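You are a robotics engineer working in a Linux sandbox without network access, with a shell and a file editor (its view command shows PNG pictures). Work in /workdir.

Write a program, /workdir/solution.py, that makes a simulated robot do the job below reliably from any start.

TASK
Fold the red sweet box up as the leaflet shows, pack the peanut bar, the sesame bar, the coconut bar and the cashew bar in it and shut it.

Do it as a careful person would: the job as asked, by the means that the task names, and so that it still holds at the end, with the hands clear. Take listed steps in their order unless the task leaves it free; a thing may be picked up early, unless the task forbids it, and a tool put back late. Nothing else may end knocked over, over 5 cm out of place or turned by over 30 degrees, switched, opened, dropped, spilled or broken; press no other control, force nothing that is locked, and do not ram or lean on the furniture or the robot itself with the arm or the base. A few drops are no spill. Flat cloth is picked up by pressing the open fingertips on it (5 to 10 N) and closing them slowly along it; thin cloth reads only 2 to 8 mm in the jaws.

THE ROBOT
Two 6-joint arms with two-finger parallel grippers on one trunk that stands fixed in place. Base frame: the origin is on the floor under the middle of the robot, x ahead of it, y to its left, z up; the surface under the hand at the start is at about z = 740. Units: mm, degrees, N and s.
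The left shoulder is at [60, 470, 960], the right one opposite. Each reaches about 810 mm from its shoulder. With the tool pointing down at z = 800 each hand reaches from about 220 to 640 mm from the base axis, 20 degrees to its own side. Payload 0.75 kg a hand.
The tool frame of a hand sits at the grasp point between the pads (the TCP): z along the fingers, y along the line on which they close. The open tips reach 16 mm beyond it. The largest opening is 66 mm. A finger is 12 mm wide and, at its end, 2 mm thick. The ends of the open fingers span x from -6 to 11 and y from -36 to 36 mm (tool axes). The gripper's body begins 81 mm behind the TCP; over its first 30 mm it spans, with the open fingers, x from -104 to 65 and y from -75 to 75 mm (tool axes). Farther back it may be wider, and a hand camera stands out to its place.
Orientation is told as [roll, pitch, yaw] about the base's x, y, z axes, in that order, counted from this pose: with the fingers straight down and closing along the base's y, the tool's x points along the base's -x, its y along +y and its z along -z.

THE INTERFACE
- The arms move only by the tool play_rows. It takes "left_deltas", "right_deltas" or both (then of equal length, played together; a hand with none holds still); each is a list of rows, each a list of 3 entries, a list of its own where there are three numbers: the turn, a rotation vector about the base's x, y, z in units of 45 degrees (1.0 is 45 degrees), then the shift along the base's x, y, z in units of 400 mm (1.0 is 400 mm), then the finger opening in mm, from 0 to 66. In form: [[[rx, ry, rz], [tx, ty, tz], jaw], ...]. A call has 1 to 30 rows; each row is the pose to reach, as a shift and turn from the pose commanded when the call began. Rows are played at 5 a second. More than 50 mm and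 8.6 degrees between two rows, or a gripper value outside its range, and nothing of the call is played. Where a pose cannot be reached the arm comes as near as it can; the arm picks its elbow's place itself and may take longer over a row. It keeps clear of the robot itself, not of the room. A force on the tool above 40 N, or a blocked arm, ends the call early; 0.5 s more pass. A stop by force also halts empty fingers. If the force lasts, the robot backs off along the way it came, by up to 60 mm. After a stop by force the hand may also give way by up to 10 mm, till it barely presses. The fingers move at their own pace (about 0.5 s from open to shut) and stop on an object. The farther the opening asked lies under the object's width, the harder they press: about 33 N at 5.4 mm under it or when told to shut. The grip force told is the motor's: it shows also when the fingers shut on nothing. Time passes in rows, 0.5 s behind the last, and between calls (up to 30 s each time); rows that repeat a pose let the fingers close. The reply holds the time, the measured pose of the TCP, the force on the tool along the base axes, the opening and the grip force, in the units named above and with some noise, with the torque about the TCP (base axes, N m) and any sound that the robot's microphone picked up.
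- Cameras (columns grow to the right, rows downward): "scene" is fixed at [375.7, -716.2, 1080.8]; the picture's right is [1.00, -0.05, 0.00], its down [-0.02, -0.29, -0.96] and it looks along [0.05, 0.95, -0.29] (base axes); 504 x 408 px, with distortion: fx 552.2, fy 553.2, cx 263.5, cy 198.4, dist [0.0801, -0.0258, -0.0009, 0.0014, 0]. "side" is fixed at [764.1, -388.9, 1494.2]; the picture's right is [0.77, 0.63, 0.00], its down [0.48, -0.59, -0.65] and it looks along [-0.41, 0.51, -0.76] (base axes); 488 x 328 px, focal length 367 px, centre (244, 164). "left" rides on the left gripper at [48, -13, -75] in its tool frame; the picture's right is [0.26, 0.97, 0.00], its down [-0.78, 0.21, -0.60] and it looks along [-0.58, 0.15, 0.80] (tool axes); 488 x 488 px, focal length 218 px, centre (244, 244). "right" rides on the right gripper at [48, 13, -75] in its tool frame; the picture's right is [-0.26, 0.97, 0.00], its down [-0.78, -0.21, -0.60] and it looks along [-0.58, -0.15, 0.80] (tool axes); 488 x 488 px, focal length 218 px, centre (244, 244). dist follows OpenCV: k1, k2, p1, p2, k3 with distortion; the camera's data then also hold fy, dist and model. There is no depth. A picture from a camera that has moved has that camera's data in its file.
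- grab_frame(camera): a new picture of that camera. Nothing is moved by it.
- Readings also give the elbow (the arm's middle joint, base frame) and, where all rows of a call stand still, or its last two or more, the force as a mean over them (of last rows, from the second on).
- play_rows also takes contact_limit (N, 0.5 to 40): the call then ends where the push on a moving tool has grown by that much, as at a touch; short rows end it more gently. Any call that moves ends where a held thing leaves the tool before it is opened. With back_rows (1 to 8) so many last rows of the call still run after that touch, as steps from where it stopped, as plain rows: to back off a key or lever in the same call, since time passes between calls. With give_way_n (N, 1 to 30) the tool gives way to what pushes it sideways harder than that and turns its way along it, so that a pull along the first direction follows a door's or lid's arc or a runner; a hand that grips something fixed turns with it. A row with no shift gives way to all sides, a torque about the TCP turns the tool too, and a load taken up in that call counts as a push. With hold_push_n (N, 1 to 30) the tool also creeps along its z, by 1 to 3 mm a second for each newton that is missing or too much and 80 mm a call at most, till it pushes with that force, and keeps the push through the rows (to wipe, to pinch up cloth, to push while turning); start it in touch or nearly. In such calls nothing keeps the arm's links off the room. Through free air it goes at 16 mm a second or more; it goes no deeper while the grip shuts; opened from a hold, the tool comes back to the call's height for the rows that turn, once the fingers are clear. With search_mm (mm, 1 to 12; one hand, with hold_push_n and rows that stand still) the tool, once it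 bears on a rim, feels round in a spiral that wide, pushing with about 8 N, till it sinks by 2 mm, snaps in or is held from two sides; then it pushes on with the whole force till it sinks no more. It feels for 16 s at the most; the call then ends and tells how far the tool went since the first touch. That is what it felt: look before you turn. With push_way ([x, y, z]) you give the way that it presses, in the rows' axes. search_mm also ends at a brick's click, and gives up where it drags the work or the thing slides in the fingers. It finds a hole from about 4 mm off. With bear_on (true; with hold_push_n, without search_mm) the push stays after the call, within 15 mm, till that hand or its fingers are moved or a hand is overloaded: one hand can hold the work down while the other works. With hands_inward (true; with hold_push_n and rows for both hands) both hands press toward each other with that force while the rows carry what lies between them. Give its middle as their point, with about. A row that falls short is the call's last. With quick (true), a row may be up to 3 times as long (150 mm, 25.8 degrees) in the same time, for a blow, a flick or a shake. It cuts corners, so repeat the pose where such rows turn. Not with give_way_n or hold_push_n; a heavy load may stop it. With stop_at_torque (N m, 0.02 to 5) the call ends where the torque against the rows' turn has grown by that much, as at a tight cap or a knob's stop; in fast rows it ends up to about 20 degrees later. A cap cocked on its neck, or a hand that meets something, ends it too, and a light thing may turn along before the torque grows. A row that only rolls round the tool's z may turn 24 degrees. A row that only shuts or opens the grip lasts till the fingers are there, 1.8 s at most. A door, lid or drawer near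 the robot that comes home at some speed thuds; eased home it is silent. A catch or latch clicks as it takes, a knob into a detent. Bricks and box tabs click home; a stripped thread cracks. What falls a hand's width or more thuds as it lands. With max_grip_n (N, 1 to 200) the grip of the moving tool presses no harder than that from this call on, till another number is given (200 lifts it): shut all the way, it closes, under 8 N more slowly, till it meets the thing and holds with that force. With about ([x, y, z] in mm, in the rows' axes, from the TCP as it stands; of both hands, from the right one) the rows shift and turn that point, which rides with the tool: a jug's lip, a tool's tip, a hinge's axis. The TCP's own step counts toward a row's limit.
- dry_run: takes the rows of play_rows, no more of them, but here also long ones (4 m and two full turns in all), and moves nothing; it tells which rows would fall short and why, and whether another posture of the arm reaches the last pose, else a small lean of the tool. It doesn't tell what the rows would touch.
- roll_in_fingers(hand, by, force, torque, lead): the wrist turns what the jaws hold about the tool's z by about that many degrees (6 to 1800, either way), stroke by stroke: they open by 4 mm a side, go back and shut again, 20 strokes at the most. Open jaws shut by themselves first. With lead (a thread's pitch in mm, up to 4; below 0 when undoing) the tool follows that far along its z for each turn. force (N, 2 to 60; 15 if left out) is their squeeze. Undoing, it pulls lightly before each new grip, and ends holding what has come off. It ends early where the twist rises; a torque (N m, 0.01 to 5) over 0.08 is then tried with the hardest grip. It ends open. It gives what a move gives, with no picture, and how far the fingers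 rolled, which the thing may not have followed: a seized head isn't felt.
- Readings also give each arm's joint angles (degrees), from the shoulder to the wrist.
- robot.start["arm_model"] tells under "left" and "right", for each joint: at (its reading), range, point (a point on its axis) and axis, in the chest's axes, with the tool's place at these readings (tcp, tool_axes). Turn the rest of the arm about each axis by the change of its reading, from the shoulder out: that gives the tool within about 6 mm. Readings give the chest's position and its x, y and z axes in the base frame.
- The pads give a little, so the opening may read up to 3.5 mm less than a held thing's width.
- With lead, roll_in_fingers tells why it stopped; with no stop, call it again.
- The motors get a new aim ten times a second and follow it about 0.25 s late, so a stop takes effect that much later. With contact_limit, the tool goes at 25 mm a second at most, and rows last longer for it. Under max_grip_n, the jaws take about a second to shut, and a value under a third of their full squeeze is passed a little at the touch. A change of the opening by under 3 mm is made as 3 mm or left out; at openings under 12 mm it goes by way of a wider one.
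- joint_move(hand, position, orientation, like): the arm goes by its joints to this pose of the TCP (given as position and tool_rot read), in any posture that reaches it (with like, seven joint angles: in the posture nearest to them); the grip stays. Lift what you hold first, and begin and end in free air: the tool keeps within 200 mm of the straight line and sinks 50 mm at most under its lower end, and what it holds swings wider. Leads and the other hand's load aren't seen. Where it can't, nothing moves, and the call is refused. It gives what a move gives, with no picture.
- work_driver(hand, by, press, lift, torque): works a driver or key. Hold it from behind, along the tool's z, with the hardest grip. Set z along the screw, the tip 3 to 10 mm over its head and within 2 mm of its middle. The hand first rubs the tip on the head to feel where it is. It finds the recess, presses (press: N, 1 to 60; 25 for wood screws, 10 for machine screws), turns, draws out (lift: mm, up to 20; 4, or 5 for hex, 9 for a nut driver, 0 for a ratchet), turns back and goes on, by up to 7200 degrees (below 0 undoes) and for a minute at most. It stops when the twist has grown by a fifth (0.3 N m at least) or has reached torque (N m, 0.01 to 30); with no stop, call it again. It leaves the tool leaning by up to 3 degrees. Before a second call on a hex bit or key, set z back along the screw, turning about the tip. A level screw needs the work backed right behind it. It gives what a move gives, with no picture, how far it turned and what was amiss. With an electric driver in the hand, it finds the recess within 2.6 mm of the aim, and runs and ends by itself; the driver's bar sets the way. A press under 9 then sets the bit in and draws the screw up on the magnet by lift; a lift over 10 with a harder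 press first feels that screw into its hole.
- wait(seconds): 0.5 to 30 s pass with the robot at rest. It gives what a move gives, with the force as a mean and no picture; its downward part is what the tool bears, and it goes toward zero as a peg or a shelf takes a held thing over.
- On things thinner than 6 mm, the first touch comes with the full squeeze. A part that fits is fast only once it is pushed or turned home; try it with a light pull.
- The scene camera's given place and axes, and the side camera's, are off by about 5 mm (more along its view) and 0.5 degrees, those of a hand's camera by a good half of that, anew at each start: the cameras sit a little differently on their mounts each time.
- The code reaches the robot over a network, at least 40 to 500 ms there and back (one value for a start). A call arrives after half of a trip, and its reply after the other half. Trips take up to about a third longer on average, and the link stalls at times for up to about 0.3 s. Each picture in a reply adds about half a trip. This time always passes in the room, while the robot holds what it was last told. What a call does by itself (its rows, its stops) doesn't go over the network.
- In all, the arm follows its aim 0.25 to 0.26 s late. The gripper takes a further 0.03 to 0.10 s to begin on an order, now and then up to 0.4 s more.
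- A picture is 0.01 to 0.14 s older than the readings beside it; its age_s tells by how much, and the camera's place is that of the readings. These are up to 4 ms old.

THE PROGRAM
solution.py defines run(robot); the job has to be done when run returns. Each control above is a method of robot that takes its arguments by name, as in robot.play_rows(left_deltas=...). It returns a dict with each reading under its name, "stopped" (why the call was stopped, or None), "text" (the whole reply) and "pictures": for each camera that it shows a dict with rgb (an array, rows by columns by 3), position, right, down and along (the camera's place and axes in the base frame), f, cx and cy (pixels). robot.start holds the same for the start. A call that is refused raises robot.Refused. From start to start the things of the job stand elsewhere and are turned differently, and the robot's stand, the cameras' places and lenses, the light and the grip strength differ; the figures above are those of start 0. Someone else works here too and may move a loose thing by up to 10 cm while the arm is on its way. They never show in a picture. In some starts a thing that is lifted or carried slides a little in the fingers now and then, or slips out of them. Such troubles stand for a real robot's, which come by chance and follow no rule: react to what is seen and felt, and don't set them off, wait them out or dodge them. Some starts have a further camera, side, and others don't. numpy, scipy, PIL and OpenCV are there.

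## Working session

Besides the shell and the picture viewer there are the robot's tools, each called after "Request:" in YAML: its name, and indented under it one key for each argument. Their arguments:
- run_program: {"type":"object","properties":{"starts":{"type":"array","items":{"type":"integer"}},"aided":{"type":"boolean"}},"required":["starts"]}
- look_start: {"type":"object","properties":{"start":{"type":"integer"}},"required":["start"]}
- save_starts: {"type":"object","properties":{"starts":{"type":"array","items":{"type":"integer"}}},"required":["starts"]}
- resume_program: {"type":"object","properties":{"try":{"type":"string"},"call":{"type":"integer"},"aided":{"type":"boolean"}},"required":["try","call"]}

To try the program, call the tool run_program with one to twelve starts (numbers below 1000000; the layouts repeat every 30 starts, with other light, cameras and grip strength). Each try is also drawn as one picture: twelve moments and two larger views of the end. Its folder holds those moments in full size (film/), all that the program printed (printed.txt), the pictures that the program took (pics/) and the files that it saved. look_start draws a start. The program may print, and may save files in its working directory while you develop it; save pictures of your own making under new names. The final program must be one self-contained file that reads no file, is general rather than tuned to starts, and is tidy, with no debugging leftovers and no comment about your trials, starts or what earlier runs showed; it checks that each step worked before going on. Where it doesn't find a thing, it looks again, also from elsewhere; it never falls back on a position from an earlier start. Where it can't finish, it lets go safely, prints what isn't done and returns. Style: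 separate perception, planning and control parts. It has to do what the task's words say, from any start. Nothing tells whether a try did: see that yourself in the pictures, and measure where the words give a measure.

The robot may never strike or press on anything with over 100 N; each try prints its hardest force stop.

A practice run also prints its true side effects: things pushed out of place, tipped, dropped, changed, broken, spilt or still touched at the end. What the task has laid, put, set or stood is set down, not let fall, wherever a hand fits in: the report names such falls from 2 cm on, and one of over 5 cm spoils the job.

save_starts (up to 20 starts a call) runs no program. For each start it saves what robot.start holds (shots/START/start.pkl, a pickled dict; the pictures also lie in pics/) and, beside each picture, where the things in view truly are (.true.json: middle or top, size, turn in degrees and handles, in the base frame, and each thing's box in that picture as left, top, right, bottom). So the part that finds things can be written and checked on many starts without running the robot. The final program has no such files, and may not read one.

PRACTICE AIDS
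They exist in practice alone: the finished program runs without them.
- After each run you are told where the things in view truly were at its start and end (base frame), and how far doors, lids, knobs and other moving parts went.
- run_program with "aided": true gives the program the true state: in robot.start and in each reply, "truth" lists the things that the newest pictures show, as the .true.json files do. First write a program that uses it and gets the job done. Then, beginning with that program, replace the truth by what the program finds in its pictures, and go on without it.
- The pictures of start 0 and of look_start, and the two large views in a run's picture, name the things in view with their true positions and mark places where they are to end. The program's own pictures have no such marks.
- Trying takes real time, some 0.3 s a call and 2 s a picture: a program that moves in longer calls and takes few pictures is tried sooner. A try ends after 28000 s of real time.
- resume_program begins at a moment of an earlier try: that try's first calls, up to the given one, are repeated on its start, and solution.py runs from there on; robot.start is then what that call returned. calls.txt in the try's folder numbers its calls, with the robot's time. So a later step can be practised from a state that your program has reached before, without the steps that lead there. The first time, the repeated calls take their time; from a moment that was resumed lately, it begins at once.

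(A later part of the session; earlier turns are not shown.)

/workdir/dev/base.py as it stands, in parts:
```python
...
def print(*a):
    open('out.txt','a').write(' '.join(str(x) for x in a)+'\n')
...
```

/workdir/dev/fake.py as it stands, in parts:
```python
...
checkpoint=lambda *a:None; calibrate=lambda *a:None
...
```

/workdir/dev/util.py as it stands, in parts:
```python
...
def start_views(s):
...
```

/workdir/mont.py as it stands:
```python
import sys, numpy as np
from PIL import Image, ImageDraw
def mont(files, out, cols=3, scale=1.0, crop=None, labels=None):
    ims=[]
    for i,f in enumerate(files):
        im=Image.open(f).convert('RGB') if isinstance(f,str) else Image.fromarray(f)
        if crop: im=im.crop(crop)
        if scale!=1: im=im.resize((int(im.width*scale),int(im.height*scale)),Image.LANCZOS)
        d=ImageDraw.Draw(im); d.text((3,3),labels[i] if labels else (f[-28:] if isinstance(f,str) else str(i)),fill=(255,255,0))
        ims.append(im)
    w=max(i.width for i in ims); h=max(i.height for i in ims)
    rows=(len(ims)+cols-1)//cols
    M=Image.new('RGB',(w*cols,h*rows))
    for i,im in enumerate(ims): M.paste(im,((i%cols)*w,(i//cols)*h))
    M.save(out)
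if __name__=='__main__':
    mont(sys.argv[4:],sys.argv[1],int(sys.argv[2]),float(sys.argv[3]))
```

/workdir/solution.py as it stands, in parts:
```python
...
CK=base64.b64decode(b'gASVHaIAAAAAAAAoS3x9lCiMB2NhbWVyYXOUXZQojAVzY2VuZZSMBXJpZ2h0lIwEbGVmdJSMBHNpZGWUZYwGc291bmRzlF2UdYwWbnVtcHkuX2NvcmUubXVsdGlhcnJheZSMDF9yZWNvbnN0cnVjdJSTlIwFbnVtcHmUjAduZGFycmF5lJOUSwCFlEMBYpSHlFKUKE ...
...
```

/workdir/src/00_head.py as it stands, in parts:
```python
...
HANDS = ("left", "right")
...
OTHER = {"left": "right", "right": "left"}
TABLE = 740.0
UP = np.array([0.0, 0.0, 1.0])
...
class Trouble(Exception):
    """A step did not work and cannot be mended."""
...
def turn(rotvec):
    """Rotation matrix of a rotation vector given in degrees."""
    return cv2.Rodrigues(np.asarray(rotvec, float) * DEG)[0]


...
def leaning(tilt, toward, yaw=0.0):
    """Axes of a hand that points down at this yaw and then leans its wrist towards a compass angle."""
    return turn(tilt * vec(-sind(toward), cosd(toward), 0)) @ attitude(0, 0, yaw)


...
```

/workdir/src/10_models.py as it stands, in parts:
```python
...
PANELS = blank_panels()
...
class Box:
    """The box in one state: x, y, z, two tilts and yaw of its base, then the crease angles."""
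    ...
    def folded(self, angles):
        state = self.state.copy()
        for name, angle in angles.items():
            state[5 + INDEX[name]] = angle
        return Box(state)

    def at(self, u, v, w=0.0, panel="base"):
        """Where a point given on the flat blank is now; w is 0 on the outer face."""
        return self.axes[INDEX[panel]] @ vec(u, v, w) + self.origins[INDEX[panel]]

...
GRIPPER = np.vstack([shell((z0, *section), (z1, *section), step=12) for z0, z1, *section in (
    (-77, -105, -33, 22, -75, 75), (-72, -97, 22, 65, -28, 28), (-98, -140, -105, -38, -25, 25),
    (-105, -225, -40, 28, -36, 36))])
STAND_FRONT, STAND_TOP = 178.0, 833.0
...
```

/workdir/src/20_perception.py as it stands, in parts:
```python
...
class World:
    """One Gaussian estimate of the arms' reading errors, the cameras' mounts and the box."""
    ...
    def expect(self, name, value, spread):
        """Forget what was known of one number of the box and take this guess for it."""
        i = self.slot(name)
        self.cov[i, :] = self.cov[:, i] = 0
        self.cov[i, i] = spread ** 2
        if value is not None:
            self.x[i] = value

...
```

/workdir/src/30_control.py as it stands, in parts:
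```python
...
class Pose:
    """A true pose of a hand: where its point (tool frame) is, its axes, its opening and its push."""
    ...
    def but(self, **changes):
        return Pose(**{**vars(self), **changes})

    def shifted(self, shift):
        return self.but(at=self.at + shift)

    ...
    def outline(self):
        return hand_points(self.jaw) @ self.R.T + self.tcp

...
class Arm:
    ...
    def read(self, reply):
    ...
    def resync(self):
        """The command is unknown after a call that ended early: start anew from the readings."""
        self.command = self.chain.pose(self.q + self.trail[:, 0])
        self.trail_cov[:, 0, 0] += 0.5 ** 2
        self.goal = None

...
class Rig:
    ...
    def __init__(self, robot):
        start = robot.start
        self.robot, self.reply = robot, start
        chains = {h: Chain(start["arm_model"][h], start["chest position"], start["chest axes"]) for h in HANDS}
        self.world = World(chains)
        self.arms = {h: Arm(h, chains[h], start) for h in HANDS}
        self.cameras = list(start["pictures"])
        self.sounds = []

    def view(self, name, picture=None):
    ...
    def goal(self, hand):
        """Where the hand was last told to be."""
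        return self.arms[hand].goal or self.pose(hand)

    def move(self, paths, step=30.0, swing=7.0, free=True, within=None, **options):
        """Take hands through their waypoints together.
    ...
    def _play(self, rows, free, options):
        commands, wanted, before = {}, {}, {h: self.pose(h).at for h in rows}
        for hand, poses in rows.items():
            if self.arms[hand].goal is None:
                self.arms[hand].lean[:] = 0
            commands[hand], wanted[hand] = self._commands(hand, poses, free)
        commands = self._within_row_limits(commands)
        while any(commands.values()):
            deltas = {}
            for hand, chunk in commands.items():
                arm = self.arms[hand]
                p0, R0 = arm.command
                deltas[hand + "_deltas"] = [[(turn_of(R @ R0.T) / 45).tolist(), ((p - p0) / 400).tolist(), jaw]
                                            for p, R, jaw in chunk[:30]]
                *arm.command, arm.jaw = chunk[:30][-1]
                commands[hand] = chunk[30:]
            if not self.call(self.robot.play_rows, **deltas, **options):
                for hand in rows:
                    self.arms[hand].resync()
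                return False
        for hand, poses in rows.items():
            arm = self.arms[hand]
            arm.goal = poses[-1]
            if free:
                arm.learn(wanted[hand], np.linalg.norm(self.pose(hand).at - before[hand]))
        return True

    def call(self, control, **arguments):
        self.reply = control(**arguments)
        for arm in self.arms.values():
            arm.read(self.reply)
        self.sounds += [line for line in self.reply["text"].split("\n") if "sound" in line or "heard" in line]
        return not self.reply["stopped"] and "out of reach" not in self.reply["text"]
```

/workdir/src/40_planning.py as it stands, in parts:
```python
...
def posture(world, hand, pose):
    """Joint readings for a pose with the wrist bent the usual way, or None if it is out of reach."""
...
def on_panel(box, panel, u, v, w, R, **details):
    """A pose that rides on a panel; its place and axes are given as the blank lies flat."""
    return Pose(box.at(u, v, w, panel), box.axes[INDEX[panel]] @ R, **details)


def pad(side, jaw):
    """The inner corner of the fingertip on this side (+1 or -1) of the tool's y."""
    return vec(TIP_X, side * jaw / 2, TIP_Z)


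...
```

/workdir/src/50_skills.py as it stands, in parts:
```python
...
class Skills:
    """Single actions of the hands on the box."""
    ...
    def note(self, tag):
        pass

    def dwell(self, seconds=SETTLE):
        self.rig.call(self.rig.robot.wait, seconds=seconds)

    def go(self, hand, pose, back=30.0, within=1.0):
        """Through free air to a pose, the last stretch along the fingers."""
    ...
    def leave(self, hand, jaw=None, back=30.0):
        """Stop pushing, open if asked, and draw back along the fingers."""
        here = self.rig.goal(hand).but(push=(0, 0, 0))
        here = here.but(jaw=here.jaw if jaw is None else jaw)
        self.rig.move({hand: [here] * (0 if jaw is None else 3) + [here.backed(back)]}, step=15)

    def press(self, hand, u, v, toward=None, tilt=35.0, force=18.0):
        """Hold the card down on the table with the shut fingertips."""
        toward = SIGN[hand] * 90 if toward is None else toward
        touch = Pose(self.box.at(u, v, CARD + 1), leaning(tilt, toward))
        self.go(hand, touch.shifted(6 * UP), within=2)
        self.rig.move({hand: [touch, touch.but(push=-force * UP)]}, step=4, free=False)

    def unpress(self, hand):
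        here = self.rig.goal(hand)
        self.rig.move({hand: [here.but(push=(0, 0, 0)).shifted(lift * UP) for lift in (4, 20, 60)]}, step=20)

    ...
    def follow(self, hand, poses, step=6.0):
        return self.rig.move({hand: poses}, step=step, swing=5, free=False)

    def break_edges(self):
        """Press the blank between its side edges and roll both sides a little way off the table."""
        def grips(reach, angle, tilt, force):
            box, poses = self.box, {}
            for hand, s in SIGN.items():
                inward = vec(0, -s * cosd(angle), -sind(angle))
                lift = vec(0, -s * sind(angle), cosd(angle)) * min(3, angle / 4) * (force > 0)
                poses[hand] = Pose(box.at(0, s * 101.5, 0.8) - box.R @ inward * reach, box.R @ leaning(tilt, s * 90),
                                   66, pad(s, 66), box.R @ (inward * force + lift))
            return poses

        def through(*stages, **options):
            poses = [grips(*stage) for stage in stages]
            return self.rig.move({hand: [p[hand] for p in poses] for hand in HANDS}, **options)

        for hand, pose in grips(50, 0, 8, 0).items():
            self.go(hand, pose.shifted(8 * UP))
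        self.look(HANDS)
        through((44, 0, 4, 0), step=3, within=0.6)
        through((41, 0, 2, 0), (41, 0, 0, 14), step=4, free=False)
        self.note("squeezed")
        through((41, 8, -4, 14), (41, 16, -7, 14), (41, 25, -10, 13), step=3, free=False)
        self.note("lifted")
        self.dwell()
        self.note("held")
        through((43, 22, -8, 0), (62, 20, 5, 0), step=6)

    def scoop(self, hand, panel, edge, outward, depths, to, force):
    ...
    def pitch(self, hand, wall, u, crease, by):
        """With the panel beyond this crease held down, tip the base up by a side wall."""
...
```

```bash
cd /workdir && ls runs runs/026_start2 runs/026_start2/film pics start0 start0/pics && cat runs/026_start2/out.txt && cat runs/025_start2/out.txt && cat dev/see.py dev/fake.py
```

```text
pics:

runs:
003_start2
004_start2
005_start2
006_start2
006_start27
006_start3
007_start2
008_start2
009_start2
010_start2
011_start2
012_start2
013_start2
014_start2
015_start2
016_start2
017_start2
018_start2
019_start2
020_start2
021_start2
022_start2
023_start2
024_start2
025_start2
026_start2

runs/026_start2:
calls.txt
film
film.png
out.txt
pics
pitched.ck
printed.txt
rolled.ck
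solution.py
states.pkl
views.pkl

runs/026_start2/film:
00_286s.png
01_302s.png
02_320s.png
03_320s.png
04_339s.png
05_362s.png
06_382s.png
07_389s.png
08_395s.png
09_395s.png
10_413s.png
11_416s.png

start0:
pics

start0/pics:
000_left.json
000_left.png
000_right.json
000_right.png
000_scene.json
000_scene.png
000_side.json
000_side.png
127 look ('left', 'right', 'side') 686 [391.5  38.  -80.6] front:1.1 lfe:90.2 rfe:89.3 rbe:87.4 box[396  37 742] y-81
137 tipped  r[   3.7 -104.    60.6] e[ 0.5  1.9 -2.1] f[18 -8  2] g2 front:28.8 ls:72.7 lfe:89.8 rs:79.1 rfe:88.9 rbe:87.4 box[395  44 772] y-81 TILT29
144 look ('left', 'right', 'side') 408 [393.2  39.6 -81. ] front:5.9 ls:72.7 lfe:89.8 rs:77.1 rfe:88.9 rbe:87.4 box[396  38 742] y-81
CHECKPOINT pitched 144
   ? call 149  left {'table': -11}
   ? call 150  left {'table': -11}
   ? call 151  left {'table': -11}
   ? call 152  left {'table': -11}
   ? call 153  left {'table': -11}
  !call 153 stopped stopped in row 3 (left hand): the force on the tool passed its limit at 47 N (the readings are from after the stop); the commanded pose is now the measured one ['stopped in row 3 (left hand): the force on the tool passed its limit at 47 N (the readings are from after the stop); the commanded pose is now the measured one']
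   ? call 154  left {'table': -7}
154 5 f25  l[-133.6    3.    33.9] e[-3.9  3.  -0.8] f[  2   5 -10] g25 front:18.9 top:3.6 inner:2.9 ls:72.7 lfe:89.8 lbe:89.0 rs:77.1 rfe:88.8 rbe:87.2 box[400  29 742] y-82 TILT1
155 10 f45  l[-117.7    1.6   56.3] e[-5.1  1.6 -0.7] f[-4  0 -8] g35 front:31.4 top:8.7 inner:7.3 back:0.9 ls:72.7 lfe:89.8 lbe:89.0 rs:77.1 rfe:88.8 rbe:87.2 box[400  28 742] y-82 TILT1
156 25 f55  l[-97.7  -0.2  68.6] e[-2.8 -0.2  0.9] f[-3  0 -5] g35 front:45.8 top:8.4 inner:7.2 back:0.9 ls:72.7 lfe:89.7 lbe:89.0 rs:77.1 rfe:88.8 rbe:87.2 box[401  24 743] y-82 TILT1
157 40 f65  l[-77.8  -3.6  67.9] e[-2.8 -3.6 -4. ] f[-7 -6  3] g35 front:50.5 top:7.1 inner:6.1 back:0.7 ls:72.7 lfe:89.6 lbe:88.8 rs:77.1 rfe:88.7 rbe:87.0 box[404   9 742] y-81 TILT1
158 55 f66  l[-68.3  -5.3  64.2] e[-2.1 -5.3 -5.4] f[-7 -5  4] g35 front:47.3 top:6.5 inner:5.6 back:0.6 ls:72.7 lfe:89.6 lbe:88.7 rs:77.1 rfe:88.6 rbe:87.0 box[406  -4 742] y-81 TILT1
159 70 f67  l[-61.5  -5.4  59. ] e[-3.2 -5.4 -6.4] f[-8 -4  5] g35 front:42.3 top:5.6 inner:5.0 ls:72.7 lfe:89.5 lbe:88.7 rs:77.1 rfe:88.6 rbe:86.9 box[409 -18 742] y-80 TILT1
160 85 f68  l[-55.6  -7.1  49.2] e[ -3.5  -7.1 -10.3] f[-7 -3  4] g35 front:34.9 top:4.0 inner:3.7 ls:72.7 lfe:89.5 lbe:88.7 rs:77.1 rfe:88.6 rbe:86.9 box[410 -33 742] y-80
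161 100 f69  l[-53.2  -5.7  41.6] e[ -5.6  -5.7 -10.7] f[-7 -5  4] g35 front:29.7 top:2.9 inner:2.7 ls:72.7 lfe:89.5 lbe:88.7 rs:77.1 rfe:88.6 rbe:86.9 box[412 -41 742] y-80
165 115 f72  l[-52.1  -4.3  31. ] e[ -7.7  -4.3 -13.1] f[-8 -4  6] g35 front:23.7 top:1.8 inner:1.7 ls:72.7 lfe:89.5 lbe:88.7 rs:77.1 rfe:88.6 rbe:86.9 box[414 -47 742] y-81
166 130 f76  l[-49.6   2.4  26.9] e[-7.2  2.4 -8.2] f[-5  0 -6] g25 front:21.8 top:1.4 inner:1.4 ls:72.7 lfe:89.5 lbe:88.7 rs:77.1 rfe:88.6 rbe:86.9 box[416 -51 742] y-82
167 145 f80  l[-51.4   3.   19.2] e[-8.   3.  -7.7] f[-12  -6   4] g15 front:16.9 top:1.4 inner:1.4 ls:72.7 lfe:89.5 lbe:88.7 rs:77.1 rfe:88.6 rbe:86.9 box[417 -54 742] y-83
   ? call 171  left {'hand': -3}
171 160 f85  l[-55.2   3.1  12.6] e[-8.1  3.1 -7.8] f[-14  -6   5] g9 front:13.8 ls:72.7 lfe:89.5 lbe:88.7 rs:77.1 rfe:88.6 rbe:86.9 box[417 -55 742] y-83
   ? call 172  left {'hand': -16}
172 170 f87  l[-56.    2.1   9.3] e[-5.5  2.1 -8.1] f[-13  -5   3] g4 front:11.4 ls:72.7 lfe:89.5 lbe:88.7 rs:77.1 rfe:88.6 rbe:86.9 box[417 -57 742] y-83
   ? call 173  left {'hand': -22}
173 179.5 f90  l[-58.6   1.9   7.6] e[-4.4  1.9 -8.1] f[-11  -6   3] g2 front:10.7 top:-0.8 back:-0.6 ls:72.7 lfe:89.5 lbe:88.7 rs:77.1 rfe:88.6 rbe:86.9 box[417 -59 743] y-83 TILT1
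   ? call 174  left {'hand': -22}
174 shut  l[-56.4  -0.1   8. ] e[-2.2 -0.1 -7.7] f[-7 -4  3] g0 front:10.8 top:-0.8 back:-0.6 ls:72.7 lfe:89.5 lbe:88.7 rs:77.1 rfe:88.6 rbe:86.9 box[417 -59 742] y-83
175 held  l[-55.9   0.3   7.6] e[-1.7  0.3 -8. ] f[-5 -3  2] g0 front:11.3 top:-0.8 back:-0.6 ls:72.7 lfe:89.5 lbe:88.7 rs:77.1 rfe:88.6 rbe:86.9 box[417 -58 742] y-83
   ? call 176  left {'hand': -22}
179 look ('left', 'side', 'scene') 46 [399.1  39.4 -81.6] front:9.5 top:0.7 inner:0.9 back:-1.3 ls:72.7 lfe:89.5 lbe:88.7 rs:77.1 rfe:88.5 rbe:86.9 box[420 -72 743] y-85 TILT2
   ? call 180  right {'hand': -22}
  !call 180 stopped stopped in row 12 (right hand): the force on the tool passed its limit at 40 N (the readings are from after the stop) (hand on the other arm); the commanded pose is now the measured one ['stopped in row 12 (right hand): the force on the tool passed its limit at 40 N (the readings are from after the stop) (hand on the other arm); the commanded pose is now the measured one']
CHECKPOINT rolled 180
   ? call 122  right {'stand': -1}
   ? call 123  right {'stand': -1}
CHECKPOINT turned 124
135 tipped  r[   6.  -104.2   59.2] e[ 2.6  2.6 -3.2] f[15 -6  0] g2 front:27.7 ls:72.7 lfe:89.9 rs:75.8 rfe:88.9 rbe:87.4 box[396  43 771] y-81 TILT28
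148 top  l[-60.2   1.3  34.6] e[2.8 1.3 2.2] f[-13  -3   6] g66 front:93.6 top:1.4 inner:1.4 ls:72.6 lfe:101.5 lbe:89.1 rs:75.0 rfe:103.6 rbe:87.3 box[395  39 741] y-80
149 held  l[-58.9   1.5  34.9] e[4.1 1.5 2.5] f[-10  -2   6] g66 front:95.4 top:1.4 inner:1.4 ls:71.9 lfe:108.9 lbe:89.1 rs:73.5 rfe:112.2 rbe:87.3 box[396  39 741] y-80
CHECKPOINT frontup 152
   ? call 155  right {'table': -3}
160 at 30  l[-55.2  -2.1  70.9] e[-0.4 -2.1 -2.3] f[-9 -5  5] g48 front:93.0 top:4.2 inner:2.9 lfe:98.7 lbe:89.1 rs:73.2 rfe:99.5 rbe:87.3 box[394  37 741] y-80
161 at 60  l[-36.4   0.1  63.6] e[1.1 0.1 0.9] f[-9 -5  8] g49 front:103.9 top:13.5 inner:9.8 lfe:143.7 lbe:89.1 rs:71.0 rfe:150.1 rbe:87.3 box[394  37 741] y-80
162 at 90  l[-26.4   0.3  55.4] e[5.5 0.3 6.6] f[-2  3  0] g46 front:106.9 top:34.5 inner:10.9 lfe:148.3 lbe:89.1 rs:66.2 rfe:149.4 rbe:87.3 box[395  37 741] y-80
163 at 120  l[-23.4   0.6  44.1] e[10.2  0.6  9.8] f[-4 -2 10] g37 front:107.8 top:59.3 inner:10.7 ls:63.7 lfe:152.0 lbe:89.1 rs:63.7 rfe:152.0 rbe:87.3 box[395  37 741] y-80
  !call 164 stopped stopped in row 4 (left hand): the held thing left the tool; the commanded pose is now the measured one ['stopped in row 4 (left hand): the held thing left the tool; the commanded pose is now the measured one']
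164 at 150  l[-42.4   1.   28.4] e[0. 0. 0.] f[-1 -1  0] g23 front:109.1 top:102.0 inner:7.7 ls:61.9 lfe:169.8 lbe:89.1 rs:61.9 rfe:169.8 rbe:87.3 box[395  37 741] y-80
  !call 165 stopped stopped in row 2 (left hand): the held thing left the tool; the commanded pose is now the measured one ['stopped in row 2 (left hand): the held thing left the tool; the commanded pose is now the measured one']
165 at 170  l[-42.5   1.3  28.2] e[0. 0. 0.] f[7 5 0] g22 front:109.1 top:106.2 inner:5.0 ls:61.6 lfe:170.2 lbe:89.1 rs:61.7 rfe:170.2 rbe:87.3 box[395  37 741] y-80
166 held  l[-42.5   1.3  28.8] e[0. 0. 0.] f[3 2 0] g22 front:108.6 top:105.0 inner:5.0 ls:61.6 lfe:169.7 lbe:89.1 rs:61.7 rfe:169.7 rbe:87.3 box[395  37 741] y-80
167 180  l[-42.4   1.5  31. ] e[11.7  1.5 14.3] f[-4 -5 21] g13 front:101.9 top:130.7 inner:-2.1 ls:61.6 lfe:168.6 lbe:89.1 rs:61.8 rfe:168.6 rbe:87.3 box[395  37 741] y-80
168 shut  l[-42.5   1.4  30.9] e[11.7  1.4 14.2] f[-4 -5 19] g13 front:101.7 top:131.5 inner:-2.8 ls:61.7 lfe:168.6 lbe:89.1 rs:61.8 rfe:168.6 rbe:87.3 box[395  37 741] y-80
169 held  l[-42.6   1.6  31. ] e[11.5  1.6 14.3] f[-2 -2 21] g13 front:101.4 top:132.1 inner:-3.2 ls:61.7 lfe:168.5 lbe:89.1 rs:61.8 rfe:168.6 rbe:87.3 box[395  37 741] y-80
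   ? call 171  right {'table': -2}
CHECKPOINT rolled 171
"""python3 dev/see.py run camera n1,n2.. [scale] [x0,y0,x1,y1] [draw]: montage of the views taken at/after these call numbers"""
exec(open('/workdir/dev/util.py').read())
d=last_run() if sys.argv[1]=='last' else glob.glob(f'/workdir/runs/{sys.argv[1]}_*')[0]
V=load_views(d); ims=[]; labs=[]; scale=float(sys.argv[4]) if len(sys.argv)>4 else 1
for cam in sys.argv[2].split(','):
    for n in sys.argv[3].split(','):
        r=min((r for r in V if r['name']==cam),key=lambda r:abs(r['n']-int(n))); W,v=revive(r)
        im=draw(W.box,v,scale) if 'draw' in sys.argv else cv2.resize((255*(v.rgb/255.)**0.75).astype(np.uint8),None,fx=scale,fy=scale,interpolation=cv2.INTER_CUBIC)
        if len(sys.argv)>5 and ',' in sys.argv[5]:
            x0,y0,x1,y1=[int(float(a)*scale) for a in sys.argv[5].split(',')]; im=im[y0:y1,x0:x1]
        ims.append(np.ascontiguousarray(im)); labs.append(f"{cam} {r['n']}")
mont(ims,'/workdir/tmp/see.png',min(len(ims),max(1,1500//ims[0].shape[1])),labels=labs)
"""python3 dev/fake.py experiment.py x y yaw : kinematics only"""
exec(open('/workdir/dev/util.py').read())
exec(open('/workdir/dev/dbg.py').read())
def log(*a): print(*[f'{x:.1f}' if isinstance(x,float) else x for x in a])
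Rig.call=_call; Skills.note=lambda S,t: print('  -',t,*[f"{h[0]}{np.int32(S.rig.arms[h].q)}" for h in HANDS])
Arm.learn=lambda *a:None; Arm.sag=lambda s:np.zeros(6); Arm.FRICTION=np.zeros(6); Arm.STIFFNESS=np.ones(6)*1e9; Arm.read=lambda s,r:None; Arm.gap=66
class Fake:
    fake=1; Refused=RuntimeError
    def __init__(s): s.start=start_views(2)[0]; s.rows=0
    def play_rows(s,**a):
        for h in HANDS:
            if h+'_deltas' in a:
                A=s.rig.arms[h]; D=a[h+'_deltas']; s.rows+=len(D); R0=turn(-45*vec(*D[-1][0]))@A.command[1]; p0=A.command[0]-400*vec(*D[-1][1]); pp,Rp=p0,R0
                for r,t,j in D:
                    p,R=p0+400*vec(*t),turn(45*vec(*r))@R0; A.q=A.chain.solve(p,R,A.q)[0]
                    if np.linalg.norm(p-pp)>48 or np.linalg.norm(turn_of(R@Rp.T))>8.4: print('   LONG ROW')
                    pp,Rp=p,R
                A.gap=D[-1][2]
        return dict(stopped=None,text='time_s')
    def wait(s,**a): return dict(stopped=None,text='time_s')
_init=Arm.__init__
def init(s,hand,chain,reply): s.q=chain.at.copy(); s.force=np.zeros(3); _init(s,hand,chain,reply)
Arm.__init__=init
F=Fake(); rig=F.rig=Rig(Spy(F)); CK=None
for n,v in zip(('x','y','yaw'),sys.argv[2:]): rig.world.expect(n,float(v),1)
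checkpoint=lambda *a:None; calibrate=lambda *a:None
exec(open(sys.argv[1]).read()); t=time.time(); experiment(rig); print('calls',rig.robot.n,'rows',F.rows,'cpu %.0f'%(time.time()-t))
```

View /workdir/start0/pics/000_side.png

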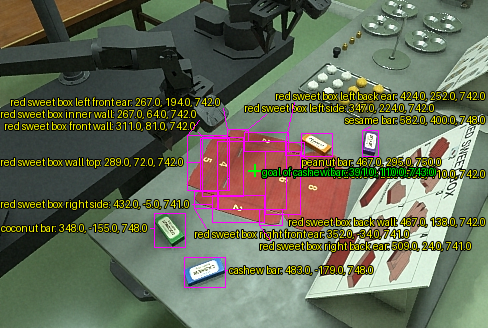

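```bash
cd /workdir && python3 - <<'E'
import pickle,numpy as np
np.set_printoptions(precision=1,suppress=True,linewidth=200)
f=open('runs/026_start2/states.pkl','rb')
while 1:
    try: r=pickle.load(f)
    except EOFError: break
    if 146<=r['n']<=162 and 'right' in r: print(r['n'],r['right']['q'],r['right']['w'][:3])
E
grep -h -E "(ls|rs|left side|right side)[: ]+1[3-6][0-9]" runs/0{0,1,2}*/out.txt | cut -c1-220 | head -24; cat dev/util.py; cat dev/old_skills.py | head -60
```

```text
146 [43.7 47.7 84.4 61.7 36.3 -2.9] [ 2.7  1.6 -0.4]
147 [44.  47.8 84.4 61.5 36.  -2.5] [ 5.7  4.2 -2.2]
148 [44.  48.9 83.9 62.3 35.8 -4. ] [-2.3 -3.4 24.6]
149 [44.  48.9 83.8 62.3 35.8 -4. ] [-3.8 -3.1 25.6]
150 [44.  48.9 83.8 62.1 35.8 -3.8] [-2.3 -3.2 25.2]
151 [44.  48.9 83.8 62.1 35.8 -3.8] [-1.8 -3.6 25.8]
152 [44.  48.9 83.8 62.1 35.7 -3.9] [-1.  -2.6 26.1]
153 [44.1 48.9 83.7 61.9 35.9 -3.3] [-2.8 -2.9  3.4]
154 [43.8 48.7 83.7 61.6 36.  -3.2] [-2.2 -3.6  3.4]
155 [43.7 48.7 83.7 61.7 36.  -3.4] [-1.2 -3.3  2.7]
156 [43.8 48.8 83.6 61.7 35.9 -3.3] [-0.7 -2.4  3. ]
157 [43.7 48.8 83.6 61.7 36.  -3.2] [-0.7 -1.8  2.5]
158 [43.7 48.8 83.6 61.6 35.9 -3.3] [-1.1 -1.7  1.9]
159 [43.8 48.8 83.6 61.7 35.9 -3.3] [-1.  -1.7  1.2]
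160 [43.8 48.8 83.6 61.7 35.9 -3.3] [-1.4 -2.4  0.7]
161 [43.8 48.8 83.6 61.7 35.9 -3.3] [-0.3 -2.3  0.3]
108 right side 130 F5.0 lag2.7  l[ 1.9 43.9  3.8] e[ 1.9 -1.1 -0.2] f[-3  4 23] g0 r[  2.  -88.6  23.4] e[ 2.  -4.9 -1.7] f[ -6 -12  10] g66 ls:51.6 rs:137.1 rfe:-3.7 rbe:-3.7 box[371 -29 741] y-1
109 right side 130 F6.9 lag1.5  l[ 1.9 43.9  3.8] e[ 1.9 -1.1 -0.2] f[-2  5 24] g0 r[  2.  -87.7  22.7] e[ 2.  -4.  -2.4] f[ -4 -11   9] g66 ls:51.6 rs:139.0 rfe:-9.2 rbe:-9.2 box[371 -29 741] y-1
110 right side 130 F8.0 lag1.1  l[ 2.  43.9  3.8] e[ 2.  -1.1 -0.2] f[-4  4 24] g0 r[  2.  -87.4  22.4] e[ 2.  -3.7 -2.6] f[ -7 -12   8] g66 ls:51.6 rs:139.9 rfe:-11.5 rbe:-11.5 box[371 -29 741] y-1
116 right side 122 F3.7 lag1.3  l[ 2.  43.7  3.8] e[ 2.  -1.3 -0.2] f[-2  4 23] g0 r[  1.3 -89.5  25.8] e[ 1.3 -2.5 -1.5] f[-5 -8  5] g66 ls:51.6 rs:132.7 rfe:-1.1 rbe:-1.1 box[371 -29 741] y-1
117 right side 136 F4.5 lag3.2  l[ 2.2 43.9  3.8] e[ 2.2 -1.1 -0.2] f[-2  3 23] g0 r[  1.5 -86.2  22.8] e[ 1.5 -4.9 -0.2] f[-10 -13  14] g66 ls:51.6 rs:140.7 rfe:-10.6 rbe:-10.6 box[372 -29 741] y-1
118 right side 150 F7.0 lag4.9  l[ 2.3 44.3  3.4] e[ 2.3 -0.7 -0.6] f[-2  3 23] g0 r[  1.5 -83.8  19.2] e[ 1.5 -7.1  1.6] f[-12 -19  22] g65 ls:51.6 rs:148.5 rfe:-30.9 rbe:-30.9 box[372 -29 741] y-1
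119 right side 150 F11.0 lag0.1  l[ 2.2 44.3  3.4] e[ 2.2 -0.7 -0.6] f[-3  5 24] g0 r[  1.7 -81.4  14.9] e[ 1.7 -4.7 -2.6] f[ -7 -12  13] g65 ls:51.6 rs:158.2 rfe:-69.2 rbe:-69.1 box[372 -29 741] y-1
125 right side 127 F3.3 lag1.0  l[ 2.2 44.   3.6] e[ 2.2 -1.  -0.4] f[-2  4 24] g0 r[  1.4 -87.5  24.5] e[ 1.4 -2.4 -1.6] f[-4 -8  6] g66 ls:51.6 rs:137.3 rfe:-33.2 rbe:-33.2 box[372 -29 741] y-1
126 right side 140 F4.0 lag1.5  l[ 2.3 44.1  3.5] e[ 2.3 -0.9 -0.5] f[-3  4 23] g0 r[  1.3 -84.1  20.3] e[ 1.3 -4.  -1.5] f[-7 -9  8] g66 ls:51.6 rs:147.5 rfe:-36.6 rbe:-36.6 box[372 -29 741] y-1
127 right side 152 F5.2 lag2.5  l[ 2.4 44.2  3.5] e[ 2.4 -0.8 -0.5] f[-2  3 23] g0 r[  1.4 -81.7  16.5] e[ 1.4 -5.6 -0.1] f[ -7 -11  11] g66 ls:51.6 rs:155.7 rfe:-61.3 rbe:-61.3 box[372 -29 741] y-1
128 right side 165 F7.2 lag4.9  l[ 2.6 44.4  3.4] e[ 2.6 -0.6 -0.6] f[-2  3 22] g0 r[  1.7 -80.6  13.7] e[ 1.7 -7.2  3.1] f[-13 -20  23] g65 ls:51.6 rs:161.1 rfe:-78.6 rbe:-78.6 box[372 -29 741] y-1
129 right side 165 F10.6 lag4.6  l[ 2.7 44.5  3.3] e[ 2.7 -0.5 -0.7] f[-3  3 24] g0 r[  2.  -80.5  13.4] e[ 2.  -7.1  2.8] f[-10 -17  27] g65 ls:51.6 rs:161.4 rfe:-78.9 rbe:-78.9 box[372 -29 741] y-1
130 right side 165 F13.7 lag4.2  l[ 3.  44.6  3.5] e[ 3.  -0.4 -0.5] f[-3  5 24] g0 r[  2.1 -80.5  13. ] e[ 2.1 -7.1  2.4] f[ -8 -20  31] g65 ls:51.6 rs:161.6 rfe:-78.9 rbe:-78.9 box[372 -29 741] y0
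41 held  l[-1.3 84.7 21.9] e[-1.3 -0.3 -4.9] f[-2  7  4] g66 ls:132.2 rs:8.5 box[379 -23 741] y-1
54 top  r[  0.  -86.   26.1] e[ 0.  -1.  -0.8] f[-4 -8  6] g66 ls:77.4 rs:131.5 box[379 -25 741] y-1
55 held  r[ -0.1 -85.2  25.1] e[-0.1 -0.2 -1.7] f[-3 -7  4] g66 ls:77.4 rs:133.5 box[379 -25 741] y-1
import sys,pickle,glob,json,time,os
sys.path.insert(0,'/workdir')
from mont import mont
for _f in sorted(glob.glob('/workdir/src/[0-8]*.py')): exec(compile(open(_f).read(),_f,'exec'))
np.set_printoptions(precision=2,suppress=True,linewidth=220)
K6=[0,1,3,4,5,6]
def draw(box,v,scale=1,gamma=0.8):
    im=cv2.resize((255*(v.rgb/255.)**gamma).astype(np.uint8),None,fx=scale,fy=scale).copy(); k=RIM[:,0].astype(int)
    n=box.axes[k][:,:,2]; P=np.einsum('nij,nj->ni',box.axes[k][:,:,:2],RIM[:,1:3])+box.origins[k]; P=P+n*CARD*(((v.eye-P)*n).sum(1)>0)[:,None]
    vis=(box.first_hit(v.eye,P-v.eye)[1]>1-2/np.linalg.norm(P-v.eye,axis=1))&((P-v.eye)@v.R[:,2]>20)
    for p in (v.project(P[vis])+.5)*scale-.5: cv2.circle(im,(int(round(p[0])),int(round(p[1]))),max(0,int(scale)-1),(0,255,255),-1)
    return im
def start_views(s):
    d=pickle.load(open(f'/workdir/shots/{s}/start.pkl','rb'))
    ch={h:Chain(d['arm_model'][h],d['chest position'],d['chest axes']) for h in HANDS}
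    vs=[View(n,p) for n,p in d['pictures'].items()]
    for v in vs:
        if v.name in HANDS:
            o,a=camera_mount(v.name); R=v.told_R@a.T; v.q=ch[v.name].solve(v.told_eye-R@o,R,ch[v.name].at)[0]; v.gap=66
    T={}
    for f in glob.glob(f'/workdir/shots/{s}/pics/*.true.json'):
        for t in json.load(open(f))['things']: T[t['name']]=t
    return d,ch,vs,T
def load_views(d):
    out=[]
    with open(d+'/views.pkl','rb') as f:
        while True:
            try: out.append(pickle.load(f))
            except EOFError: return out
def revive(r):
    ch={}
    for h,c in r['chains'].items(): ch[h]=Chain.__new__(Chain); ch[h].__dict__.update(c)
    W=World(ch); W.x=r['x'].copy(); W.cov=r['cov'].copy(); v=View(r['name'],r['pic']); v.q=r['q']; v.gap=r['gap']; W.place(v); return W,v
def last_run(): return sorted(glob.glob('/workdir/runs/*'))[-1]
def load_states(d):
    out=[]
    with open(d+'/states.pkl','rb') as f:
        while True:
            try: out.append(pickle.load(f))
            except EOFError: return out
# ======================================================================== skills

class Skills:
    """Single actions of the hands on the box."""

    def __init__(self, rig):
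        self.rig, self.world = rig, rig.world

    @property
    def box(self):
        return self.world.box

    def go(self, hand, pose, back=30.0, within=1.0):
        """Through free air to a pose, the last stretch along the fingers."""
        rig = self.rig
        way = route(self.world, hand, rig.goal(hand), pose.backed(back), rig.goal(OTHER[hand]).outline())
        if not rig.move({hand: way + [pose.backed(min(back, 8)), pose]}, step=40, swing=8, within=within):
            raise Trouble(f"the {hand} hand was stopped on its way")

    def leave(self, hand, jaw=None, back=30.0):
        """Stop pushing, open if asked, and draw back along the fingers."""
        here = self.rig.goal(hand).but(push=(0, 0, 0))
        here = here.but(jaw=here.jaw if jaw is None else jaw)
        self.rig.move({hand: [here] * (1 if jaw is None else 3) + [here.backed(back)]}, step=15)

    def press(self, hand, u, v, force=15.0, toward=None, tilt=38.0, yaw=0.0):
        """Hold the card down on the table with the shut fingertips."""
        toward = SIGN[hand] * 90 if toward is None else toward
        touch = on_panel(self.box, "base", u, v, CARD + 1, leaning(tilt, toward, yaw))
        self.go(hand, touch.shifted(6 * UP), within=2)
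        self.rig.move({hand: [touch, touch.but(push=-force * UP)]}, step=4, free=False)

    def pinch(self, hand, grip, opening=26.0):
        self.go(hand, grip.but(jaw=opening), back=35)
        self.rig.move({hand: [grip] * 3}, free=False)

    def swing(self, hand, panel, place, to):
        """Pinch a panel at place(box), turn it about its crease and let it spring back."""
        box = self.box
        self.pinch(hand, place(box))
        self.rig.move({hand: [place(box.folded({panel: a})) for a in angles(box[panel], to)]}, step=8, free=False)
        self.note(panel)
        self.leave(hand, jaw=34)

    def push_round(self, hand, panel, place, start, to, force):
        """Push a panel round its crease with the fingertip at place(box), pushing harder where it lags."""
        rig, box = self.rig, self.box
        for angle in [*angles(start, to, 14), to, to]:
            folded = box.folded({panel: angle})
            pose, normal = place(folded), folded.axes[INDEX[panel]][:, 2]
            rig.move({hand: pose.but(push=pose.push + normal * force)}, step=5, free=False)
            lag = (pose.at - rig.pose(hand, pose.point).at) @ normal
            self.note(f"{panel} {angle:.0f} F{force:.1f} lag{lag:.1f}")
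            if angle == to and lag < 1:
                break
            force = np.clip(force + 0.7 * lag * rig.arms[hand].stiffness(pose.at, normal), 0, 22)
        return force

    def note(self, tag):
        pass
```

```bash
cd /workdir && cat > dev/an14.py <<'E'
exec(open('/workdir/dev/util.py').read())
d,ch,vs,T=start_views(2); W=World(ch)
def mk(x,y,yaw,**a):
    s=np.zeros(5+len(PANELS)); s[:3]=x,y,TABLE; s[5]=yaw
    return Box(s).folded({**{n:(76 if 'side' in n else 88) for n in PANELS if 'side' in n or 'ear' in n},**a})
def ok(h,p):
    q=posture(W,h,p)
    if q is None: return None
    P=p.outline()
    if P[-len(GRIPPER):,2].min()<TABLE+12 or np.maximum(P[:,0]-STAND_FRONT,P[:,2]-STAND_TOP).min()<8: return None
    return q if q[4]>12 and q[2]>12 else None
for h in HANDS:
  for yaw in (-60,-80,-100,-120):
    for x,y in ((370,-40),(370,0),(370,40),(370,80),(410,0),(410,40)):
        out=[]
        for obl in (0,-20):
            good=[]
            for th in range(40,165,5):
                f=np.interp(th,(54,90,130),(54,35,5)) if th>54 else th
                B=mk(x,y,yaw,front=f,top=(th-f)/2,inner=(th-f)/2)
                R=turn((0,0,-obl))@leaning(90,180,90)
                for flip in (0,180):
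                    g=on_panel(B,'inner',-120,-20,1.5,R@turn((0,0,flip)),jaw=3)
                    if ok(h,g) is not None: good.append(th); break
            out.append((min(good),max(good),len(good)) if good else None)
        print(h,yaw,x,y,out)
E
python3 dev/an14.py
```

```text
left -60 370 -40 [(65, 115, 11), (55, 115, 13)]
left -60 370 0 [(65, 125, 13), (60, 125, 14)]
left -60 370 40 [(65, 135, 15), (55, 135, 17)]
left -60 370 80 [(70, 140, 15), (55, 135, 16)]
left -60 410 0 [(65, 120, 12), (40, 120, 17)]
left -60 410 40 [(50, 130, 15), (40, 130, 19)]
left -80 370 -40 [(40, 120, 17), (65, 125, 13)]
left -80 370 0 [(40, 130, 19), (65, 135, 15)]
left -80 370 40 [(40, 135, 20), (70, 135, 14)]
left -80 370 80 [(40, 140, 21), (75, 135, 13)]
left -80 410 0 [(40, 120, 17), (70, 130, 13)]
left -80 410 40 [(40, 130, 19), (70, 135, 14)]
left -100 370 -40 [(40, 120, 17), (40, 135, 19)]
left -100 370 0 [(40, 130, 19), (40, 135, 18)]
left -100 370 40 [(40, 140, 21), (40, 135, 18)]
left -100 370 80 [(40, 140, 21), (40, 135, 17)]
left -100 410 0 [(40, 125, 18), (40, 135, 20)]
left -100 410 40 [(40, 135, 20), (40, 135, 20)]
left -120 370 -40 [(40, 125, 18), (40, 135, 20)]
left -120 370 0 [(40, 140, 21), (40, 135, 20)]
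left -120 370 40 [(40, 140, 21), (40, 135, 20)]
left -120 370 80 [(40, 140, 21), (40, 135, 20)]
left -120 410 0 [(40, 130, 19), (40, 135, 20)]
left -120 410 40 [(40, 140, 21), (40, 135, 20)]
right -60 370 -40 [(75, 140, 14), (55, 135, 17)]
right -60 370 0 [(90, 140, 11), (65, 135, 15)]
right -60 370 40 [(105, 140, 8), (80, 135, 12)]
right -60 370 80 [(135, 135, 1), (100, 135, 8)]
right -60 410 0 [(100, 140, 9), (70, 135, 14)]
right -60 410 40 [(120, 140, 5), (85, 135, 11)]
right -80 370 -40 [(90, 140, 11), (75, 135, 11)]
right -80 370 0 [(100, 140, 9), (85, 120, 8)]
right -80 370 40 [(115, 140, 6), (100, 125, 6)]
right -80 370 80 [(130, 140, 3), (115, 130, 4)]
right -80 410 0 [(110, 140, 7), (90, 125, 8)]
right -80 410 40 [(125, 140, 4), (105, 130, 6)]
right -100 370 -40 [(95, 140, 10), (90, 125, 8)]
right -100 370 0 [(105, 140, 8), (100, 130, 7)]
right -100 370 40 [(115, 140, 6), (115, 135, 5)]
right -100 370 80 [(130, 140, 3), (125, 135, 3)]
right -100 410 0 [(115, 140, 6), (105, 130, 6)]
right -100 410 40 [(125, 140, 4), (120, 135, 4)]
right -120 370 -40 [(100, 125, 6), (100, 135, 8)]
right -120 370 0 [(110, 130, 5), (110, 135, 6)]
right -120 370 40 [(120, 135, 4), (125, 135, 3)]
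right -120 370 80 [(135, 140, 2), None]
right -120 410 0 [(115, 130, 4), (120, 135, 4)]
right -120 410 40 [(125, 135, 3), (130, 135, 2)]
```

```bash
cd /workdir && python3 - <<'E'
import pickle,numpy as np,glob
np.set_printoptions(precision=1,suppress=True,linewidth=200)
for fn in sorted(glob.glob('runs/*/states.pkl')):
    f=open(fn,'rb'); R=[]
    while 1:
        try: R.append(pickle.load(f))
        except EOFError: break
    for i,r in enumerate(R):
        if not r['ok']:
            print(fn[5:8],r['n'],str(r['stopped'])[:90])
            for x in R[max(0,i-1):i+2]:
                if 'left' in x: print('     ',x['n'],x['left']['w'][:3],x['right']['w'][:3])
E
```

```text
015 34 stopped in row 1 (left hand): the arm was blocked (hand on something outside); the command
      33 [-4.2 29.   8.1] [ -8.8 -31.1   8.5]
      34 [-5.6  7.4  0.4] [ 0.4 -0.1  1.4]
      35 [-10.8  25.4   6.5] [-10.9 -27.3   8.5]
015 35 None
      34 [-5.6  7.4  0.4] [ 0.4 -0.1  1.4]
      35 [-10.8  25.4   6.5] [-10.9 -27.3   8.5]
      37 [11.7  0.7 -6.3] [10.3 -2.6 -7.6]
020 36 stopped in row 9 (right hand): the force on the tool passed its limit at 44 N (the reading
      36 [ 5.4 -5.9  0.1] [ 8.8 10.2 -1.8]
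021 68 None
      67 [-0.6  5.8  2.2] [-0.2 -2.9 -2.8]
      68 [2.  3.5 0.2] [ 0.5 -4.1 -1.1]
      69 [ 2.5  3.9 -0.7] [ 0.7 -2.7 -3.2]
021 69 None
      68 [2.  3.5 0.2] [ 0.5 -4.1 -1.1]
      69 [ 2.5  3.9 -0.7] [ 0.7 -2.7 -3.2]
      70 [ 8.1 -0.9 20.3] [-2.3 -5.  -3.7]
025 164 stopped in row 4 (left hand): the held thing left the tool; the commanded pose is now the 
      163 [-3.3  4.3 10.4] [-2.6 -2.  27.4]
      164 [-1.6  1.5  0.4] [-3.3 -3.5  2.8]
      165 [ 6.8 -6.6 -0.2] [-2.2 -2.5  1.4]
025 165 stopped in row 2 (left hand): the held thing left the tool; the commanded pose is now the 
      164 [-1.6  1.5  0.4] [-3.3 -3.5  2.8]
      165 [ 6.8 -6.6 -0.2] [-2.2 -2.5  1.4]
      166 [ 2.6 -2.8  0.6] [-1.5 -2.   0.5]
026 153 stopped in row 3 (left hand): the force on the tool passed its limit at 47 N (the readings
      152 [-9.5 12.1 17.5] [-1.  -2.6 26.1]
      153 [-0.6 -2.2 -0.2] [-2.8 -2.9  3.4]
      154 [  6.2  -1.5 -10.6] [-2.2 -3.6  3.4]
026 180 stopped in row 12 (right hand): the force on the tool passed its limit at 40 N (the readin
      176 [-1.3  2.5 -1.6] [ 0.4 -1.7  3.2]
      180 [-3.1  5.3  0.1] [ 3.4  3.4 -0.5]
```

```bash
cd /workdir && python3 - <<'E'
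import re
p='src/30_control.py'; s=open(p).read()
s=s.replace('''            if not self.call(self.robot.play_rows, **deltas, **options):
                for hand in rows:
                    self.arms[hand].resync()
                return False
''','''            if not self.call(self.robot.play_rows, **deltas, **options):
                self._recover(rows)
                return False
''')
s=s.replace('''    def call(self, control, **arguments):''','''    def _recover(self, moved):
        """A stop slackens both arms: take their commands anew, and let a hand that held something press again."""
        holding = {h: arm.goal for h, arm in self.arms.items()
                   if h not in moved and arm.goal is not None and arm.goal.push.any()}
        self.stop = self.reply["stopped"] or "out of reach"
        for hand in HANDS if self.reply["stopped"] else moved:
            self.arms[hand].resync()
        if holding and self.reply["stopped"]:
            self.move(holding, free=False)

    def call(self, control, **arguments):''')
s=s.replace("        self.sounds = []\n","        self.sounds, self.stop = [], None\n")
open(p,'w').write(s)
p='src/50_skills.py'; s=open(p).read()
s=s.replace('''        return self.rig.move({hand: poses}, step=step, swing=5, free=False)
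''','''        for _ in range(3):
            if self.rig.move({hand: poses}, step=step, swing=5, free=False):
                return
            if "left the tool" not in self.rig.stop:
                break
            poses = poses[-1:]
        raise Trouble(f"the {hand} hand was stopped: {self.rig.stop}")
''')
s=s.replace('''        self.dwell()
        self.follow(hand, poses[::-1])
''','''        self.dwell()
        self.unpress(OTHER[hand])
        self.follow(hand, poses[::-1])
''')
open(p,'w').write(s)
E
cat > dev/x17.py <<'E'
def crease(S,h):
    rig=S.rig; o=OTHER[h]; toward=S.box.yaw+180
    S.press(o,88,0,toward+180,tilt=38,force=20)
    box=S.box; f0=box['front']; U=box.R[:,0]
    def state(f,b): return box.folded({'front':f,'top':b/2,'inner':b/2})
    def grip(f,b,**k): return on_panel(state(f,b),'inner',-120,0,1.5,leaning(90,180,90),**k)
    R=grip(47,0).R; side=-np.sign(R[2,1])
    def under(f,depth,jaw=30): return Pose(state(f,0).at(-148.5,0,0,'inner')+depth*R[:,2],R,jaw,pad(side,jaw))
    a=under(f0,10); a=a.shifted(-min(4,a.at[2]-TABLE-4)*UP)
    S.go(h,a.shifted(-16*U),back=20)
    S.follow(h,[a,under(f0+3,13),under(35,22),under(47,28.5)],step=5); S.note('scooped')
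    S.follow(h,[under(47,28.5,j) for j in (20,10,3)]+[grip(47,0)]*3); S.note('pinched')
    for f,b in ((35,30),(20,65),(10,95),(3,127)):
        S.follow(h,[grip(f,b,push=-UP*b/20)],step=5); S.note(f'{f},{b}')
    S.dwell(); S.note('held'); rig.view('side'); rig.view('scene')
    for f,b in ((20,110),(40,90),(55,76)):
        S.follow(h,[grip(f,b,push=-UP*2+5*U)],step=5); S.note(f'{f},{b}')
    S.dwell(5); S.note('held')
    S.follow(h,[grip(35,75)]); S.note('back'); S.leave(h,jaw=30,back=45); S.look((h,'side'))
    S.unpress(o)
def roll(S,h):
    rig=S.rig; o=OTHER[h]; toward=S.box.yaw+180
    S.press(o,25,0,toward+180,tilt=38,force=20)
    box=S.box; f0=box['front']; b0=box['top']+box['inner']; U=box.R[:,0]
    def state(f,b): return box.folded({'front':f,'top':b/2,'inner':b/2})
    def grip(f,b,r=26,force=0,jaw=None):
        B=state(f,b); tilt=min(45,180-f-b/2); R=box.R@leaning(tilt,180,90); side=-np.sign(R[:,1]@U)
        n=B.at(-103.7+r,0,0,'front'); rel=(np.array([B.at(-u,0,0,'inner') for u in np.linspace(110.4,148.5,40)])-n)@R
        gap=np.max(-side*rel[rel[:,2]<0,1]) if jaw is None else jaw
        return Pose(n,R,min(66,gap),pad(side,min(66,gap)),force*U)
    a=grip(f0,b0,14,jaw=66); a=a.shifted(-3*UP)
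    S.go(h,a.shifted(-18*U),back=20); S.follow(h,[a],step=5)
    for f,r in ((50,18),(65,22),(82,26)):
        S.follow(h,[grip(f,b0,r,2+f/20,66)],step=4); S.note(f'f{f}')
    for f,b in ((82,85),(82,100),(83,115),(86,130),(89,145),(90,160),(90,170),(90,179.5)):
        S.follow(h,[grip(f,b,26,5-b/60)]*2,step=4); S.note(f'{f},{b}')
        if b in (100,145): rig.view('side'); rig.view('scene'); rig.view(h)
    S.follow(h,[grip(90,180,26,0,0).but(at=state(90,180).at(-103.7+26,0,4.9,'front'))]*4); S.note('shut'); S.dwell(3); S.note('held')
    S.leave(h,jaw=40,back=50); S.look((h,'side','scene')); S.unpress(o)
def experiment(rig):
    S=Skills(rig); h='left'; o='right'
    if CK is None:
        for n in PANELS:
            if 'side' in n or 'ear' in n: rig.world.expect(n,75 if 'side' in n else 90,1)
    S.look(HANDS+('side',))
    S.press(h,-88,0,S.box.yaw+180); S.pitch(o,o,25,'front',33); S.look(HANDS+('side',),{'front':17}); checkpoint(rig,'pitched')
    crease(S,h); S.look((),{'front':34,'top':37,'inner':37}) if CK is None else 0; checkpoint(rig,'creased')
    roll(S,'left'); checkpoint(rig,'rolled')
E
python3 dev/fake.py dev/x17.py 392 38 -81 2>&1 | cut -c1-150
```

```text
  - tipped l[ 36  33 114  77  24 -34] r[ 73  52  53 -20  81 156]
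  - scooped l[ 33  27 119  87  30 -35] r[38 46 88 57 39 -5]
  - pinched l[ 32  27 120  90  30 -40] r[38 46 88 57 39 -5]
  - 35,30 l[ 38  27 111  38  27  14] r[38 46 88 57 39 -5]
  - 20,65 l[44 32 97  4 45 50] r[38 46 88 57 39 -5]
  - 10,95 l[49 44 78 -8 70 62] r[38 46 88 57 39 -5]
   ? call 18  left {'limit': -2}
  - 3,127 l[ 54  66  44 -17 105  63] r[38 46 88 57 39 -5]
  - held l[ 54  66  44 -17 105  63] r[38 46 88 57 39 -5]
Traceback (most recent call last):
  File "/workdir/dev/fake.py", line 27, in <module>
    exec(open(sys.argv[1]).read()); t=time.time(); experiment(rig); print('calls',rig.robot.n,'rows',F.rows,'cpu %.0f'%(time.time()-t))
                                                   ~~~~~~~~~~^^^^^
  File "<string>", line 47, in experiment
  File "<string>", line 15, in crease
  File "<string>", line 39, in _logged_view
  File "/workdir/src/30_control.py", line 98, in view
    view = View(name, picture or self.robot.grab_frame(camera=name)["pictures"][name])
                                 ~~~~~~~~~~~~~~~~~~~~~^^^^^^^^^^^^^
  File "<string>", line 14, in f
AttributeError: 'Fake' object has no attribute 'grab_frame'
```

```bash
cd /workdir && cat >> dev/dbg.py <<'E'
def snap(rig,*cams):
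    if type(rig.robot.r).__name__!='Fake':
        for c in cams: rig.view(c)
E
sed -i "s/rig.view('side'); rig.view('scene'); rig.view(h)/snap(rig,'side','scene',h)/; s/rig.view('side'); rig.view('scene')/snap(rig,'side','scene')/" dev/x17.py && python3 dev/fake.py dev/x17.py 392 38 -81 2>&1 | cut -c1-150 | tail -28
```

```text
  - 20,65 l[44 32 97  4 45 50] r[38 46 88 57 39 -5]
  - 10,95 l[49 44 78 -8 70 62] r[38 46 88 57 39 -5]
   ? call 18  left {'limit': -2}
  - 3,127 l[ 54  66  44 -17 105  63] r[38 46 88 57 39 -5]
  - held l[ 54  66  44 -17 105  63] r[38 46 88 57 39 -5]
   ? call 20  left {'limit': -2}
  - 20,110 l[ 54  65  42 -17 107  63] r[38 46 88 57 39 -5]
   ? call 21  left {'limit': -3}
  - 40,90 l[ 54  67  37 -17 111  62] r[38 46 88 57 39 -5]
   ? call 22  left {'limit': -6}
Traceback (most recent call last):
  File "/workdir/dev/fake.py", line 27, in <module>
    exec(open(sys.argv[1]).read()); t=time.time(); experiment(rig); print('calls',rig.robot.n,'rows',F.rows,'cpu %.0f'%(time.time()-t))
                                                   ~~~~~~~~~~^^^^^
  File "<string>", line 47, in experiment
  File "<string>", line 17, in crease
  File "/workdir/src/50_skills.py", line 58, in follow
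    if self.rig.move({hand: poses}, step=step, swing=5, free=False):
       ~~~~~~~~~~~~~^^^^^^^^^^^^^^^^^^^^^^^^^^^^^^^^^^^^^^^^^^^^^^^
  File "/workdir/src/30_control.py", line 122, in move
    done = self._play(self._interpolate(paths, step, swing), free, options)
  File "<string>", line 77, in _checked_play
  File "/workdir/src/30_control.py", line 180, in _play
    commands[hand], wanted[hand] = self._commands(hand, poses, free)
                                   ~~~~~~~~~~~~~~^^^^^^^^^^^^^^^^^^^
  File "/workdir/src/30_control.py", line 154, in _commands
    raise Trouble(f"the {hand} hand cannot reach {np.round(pose.at)}")
Trouble: the left hand cannot reach [380. 117. 789.]
```

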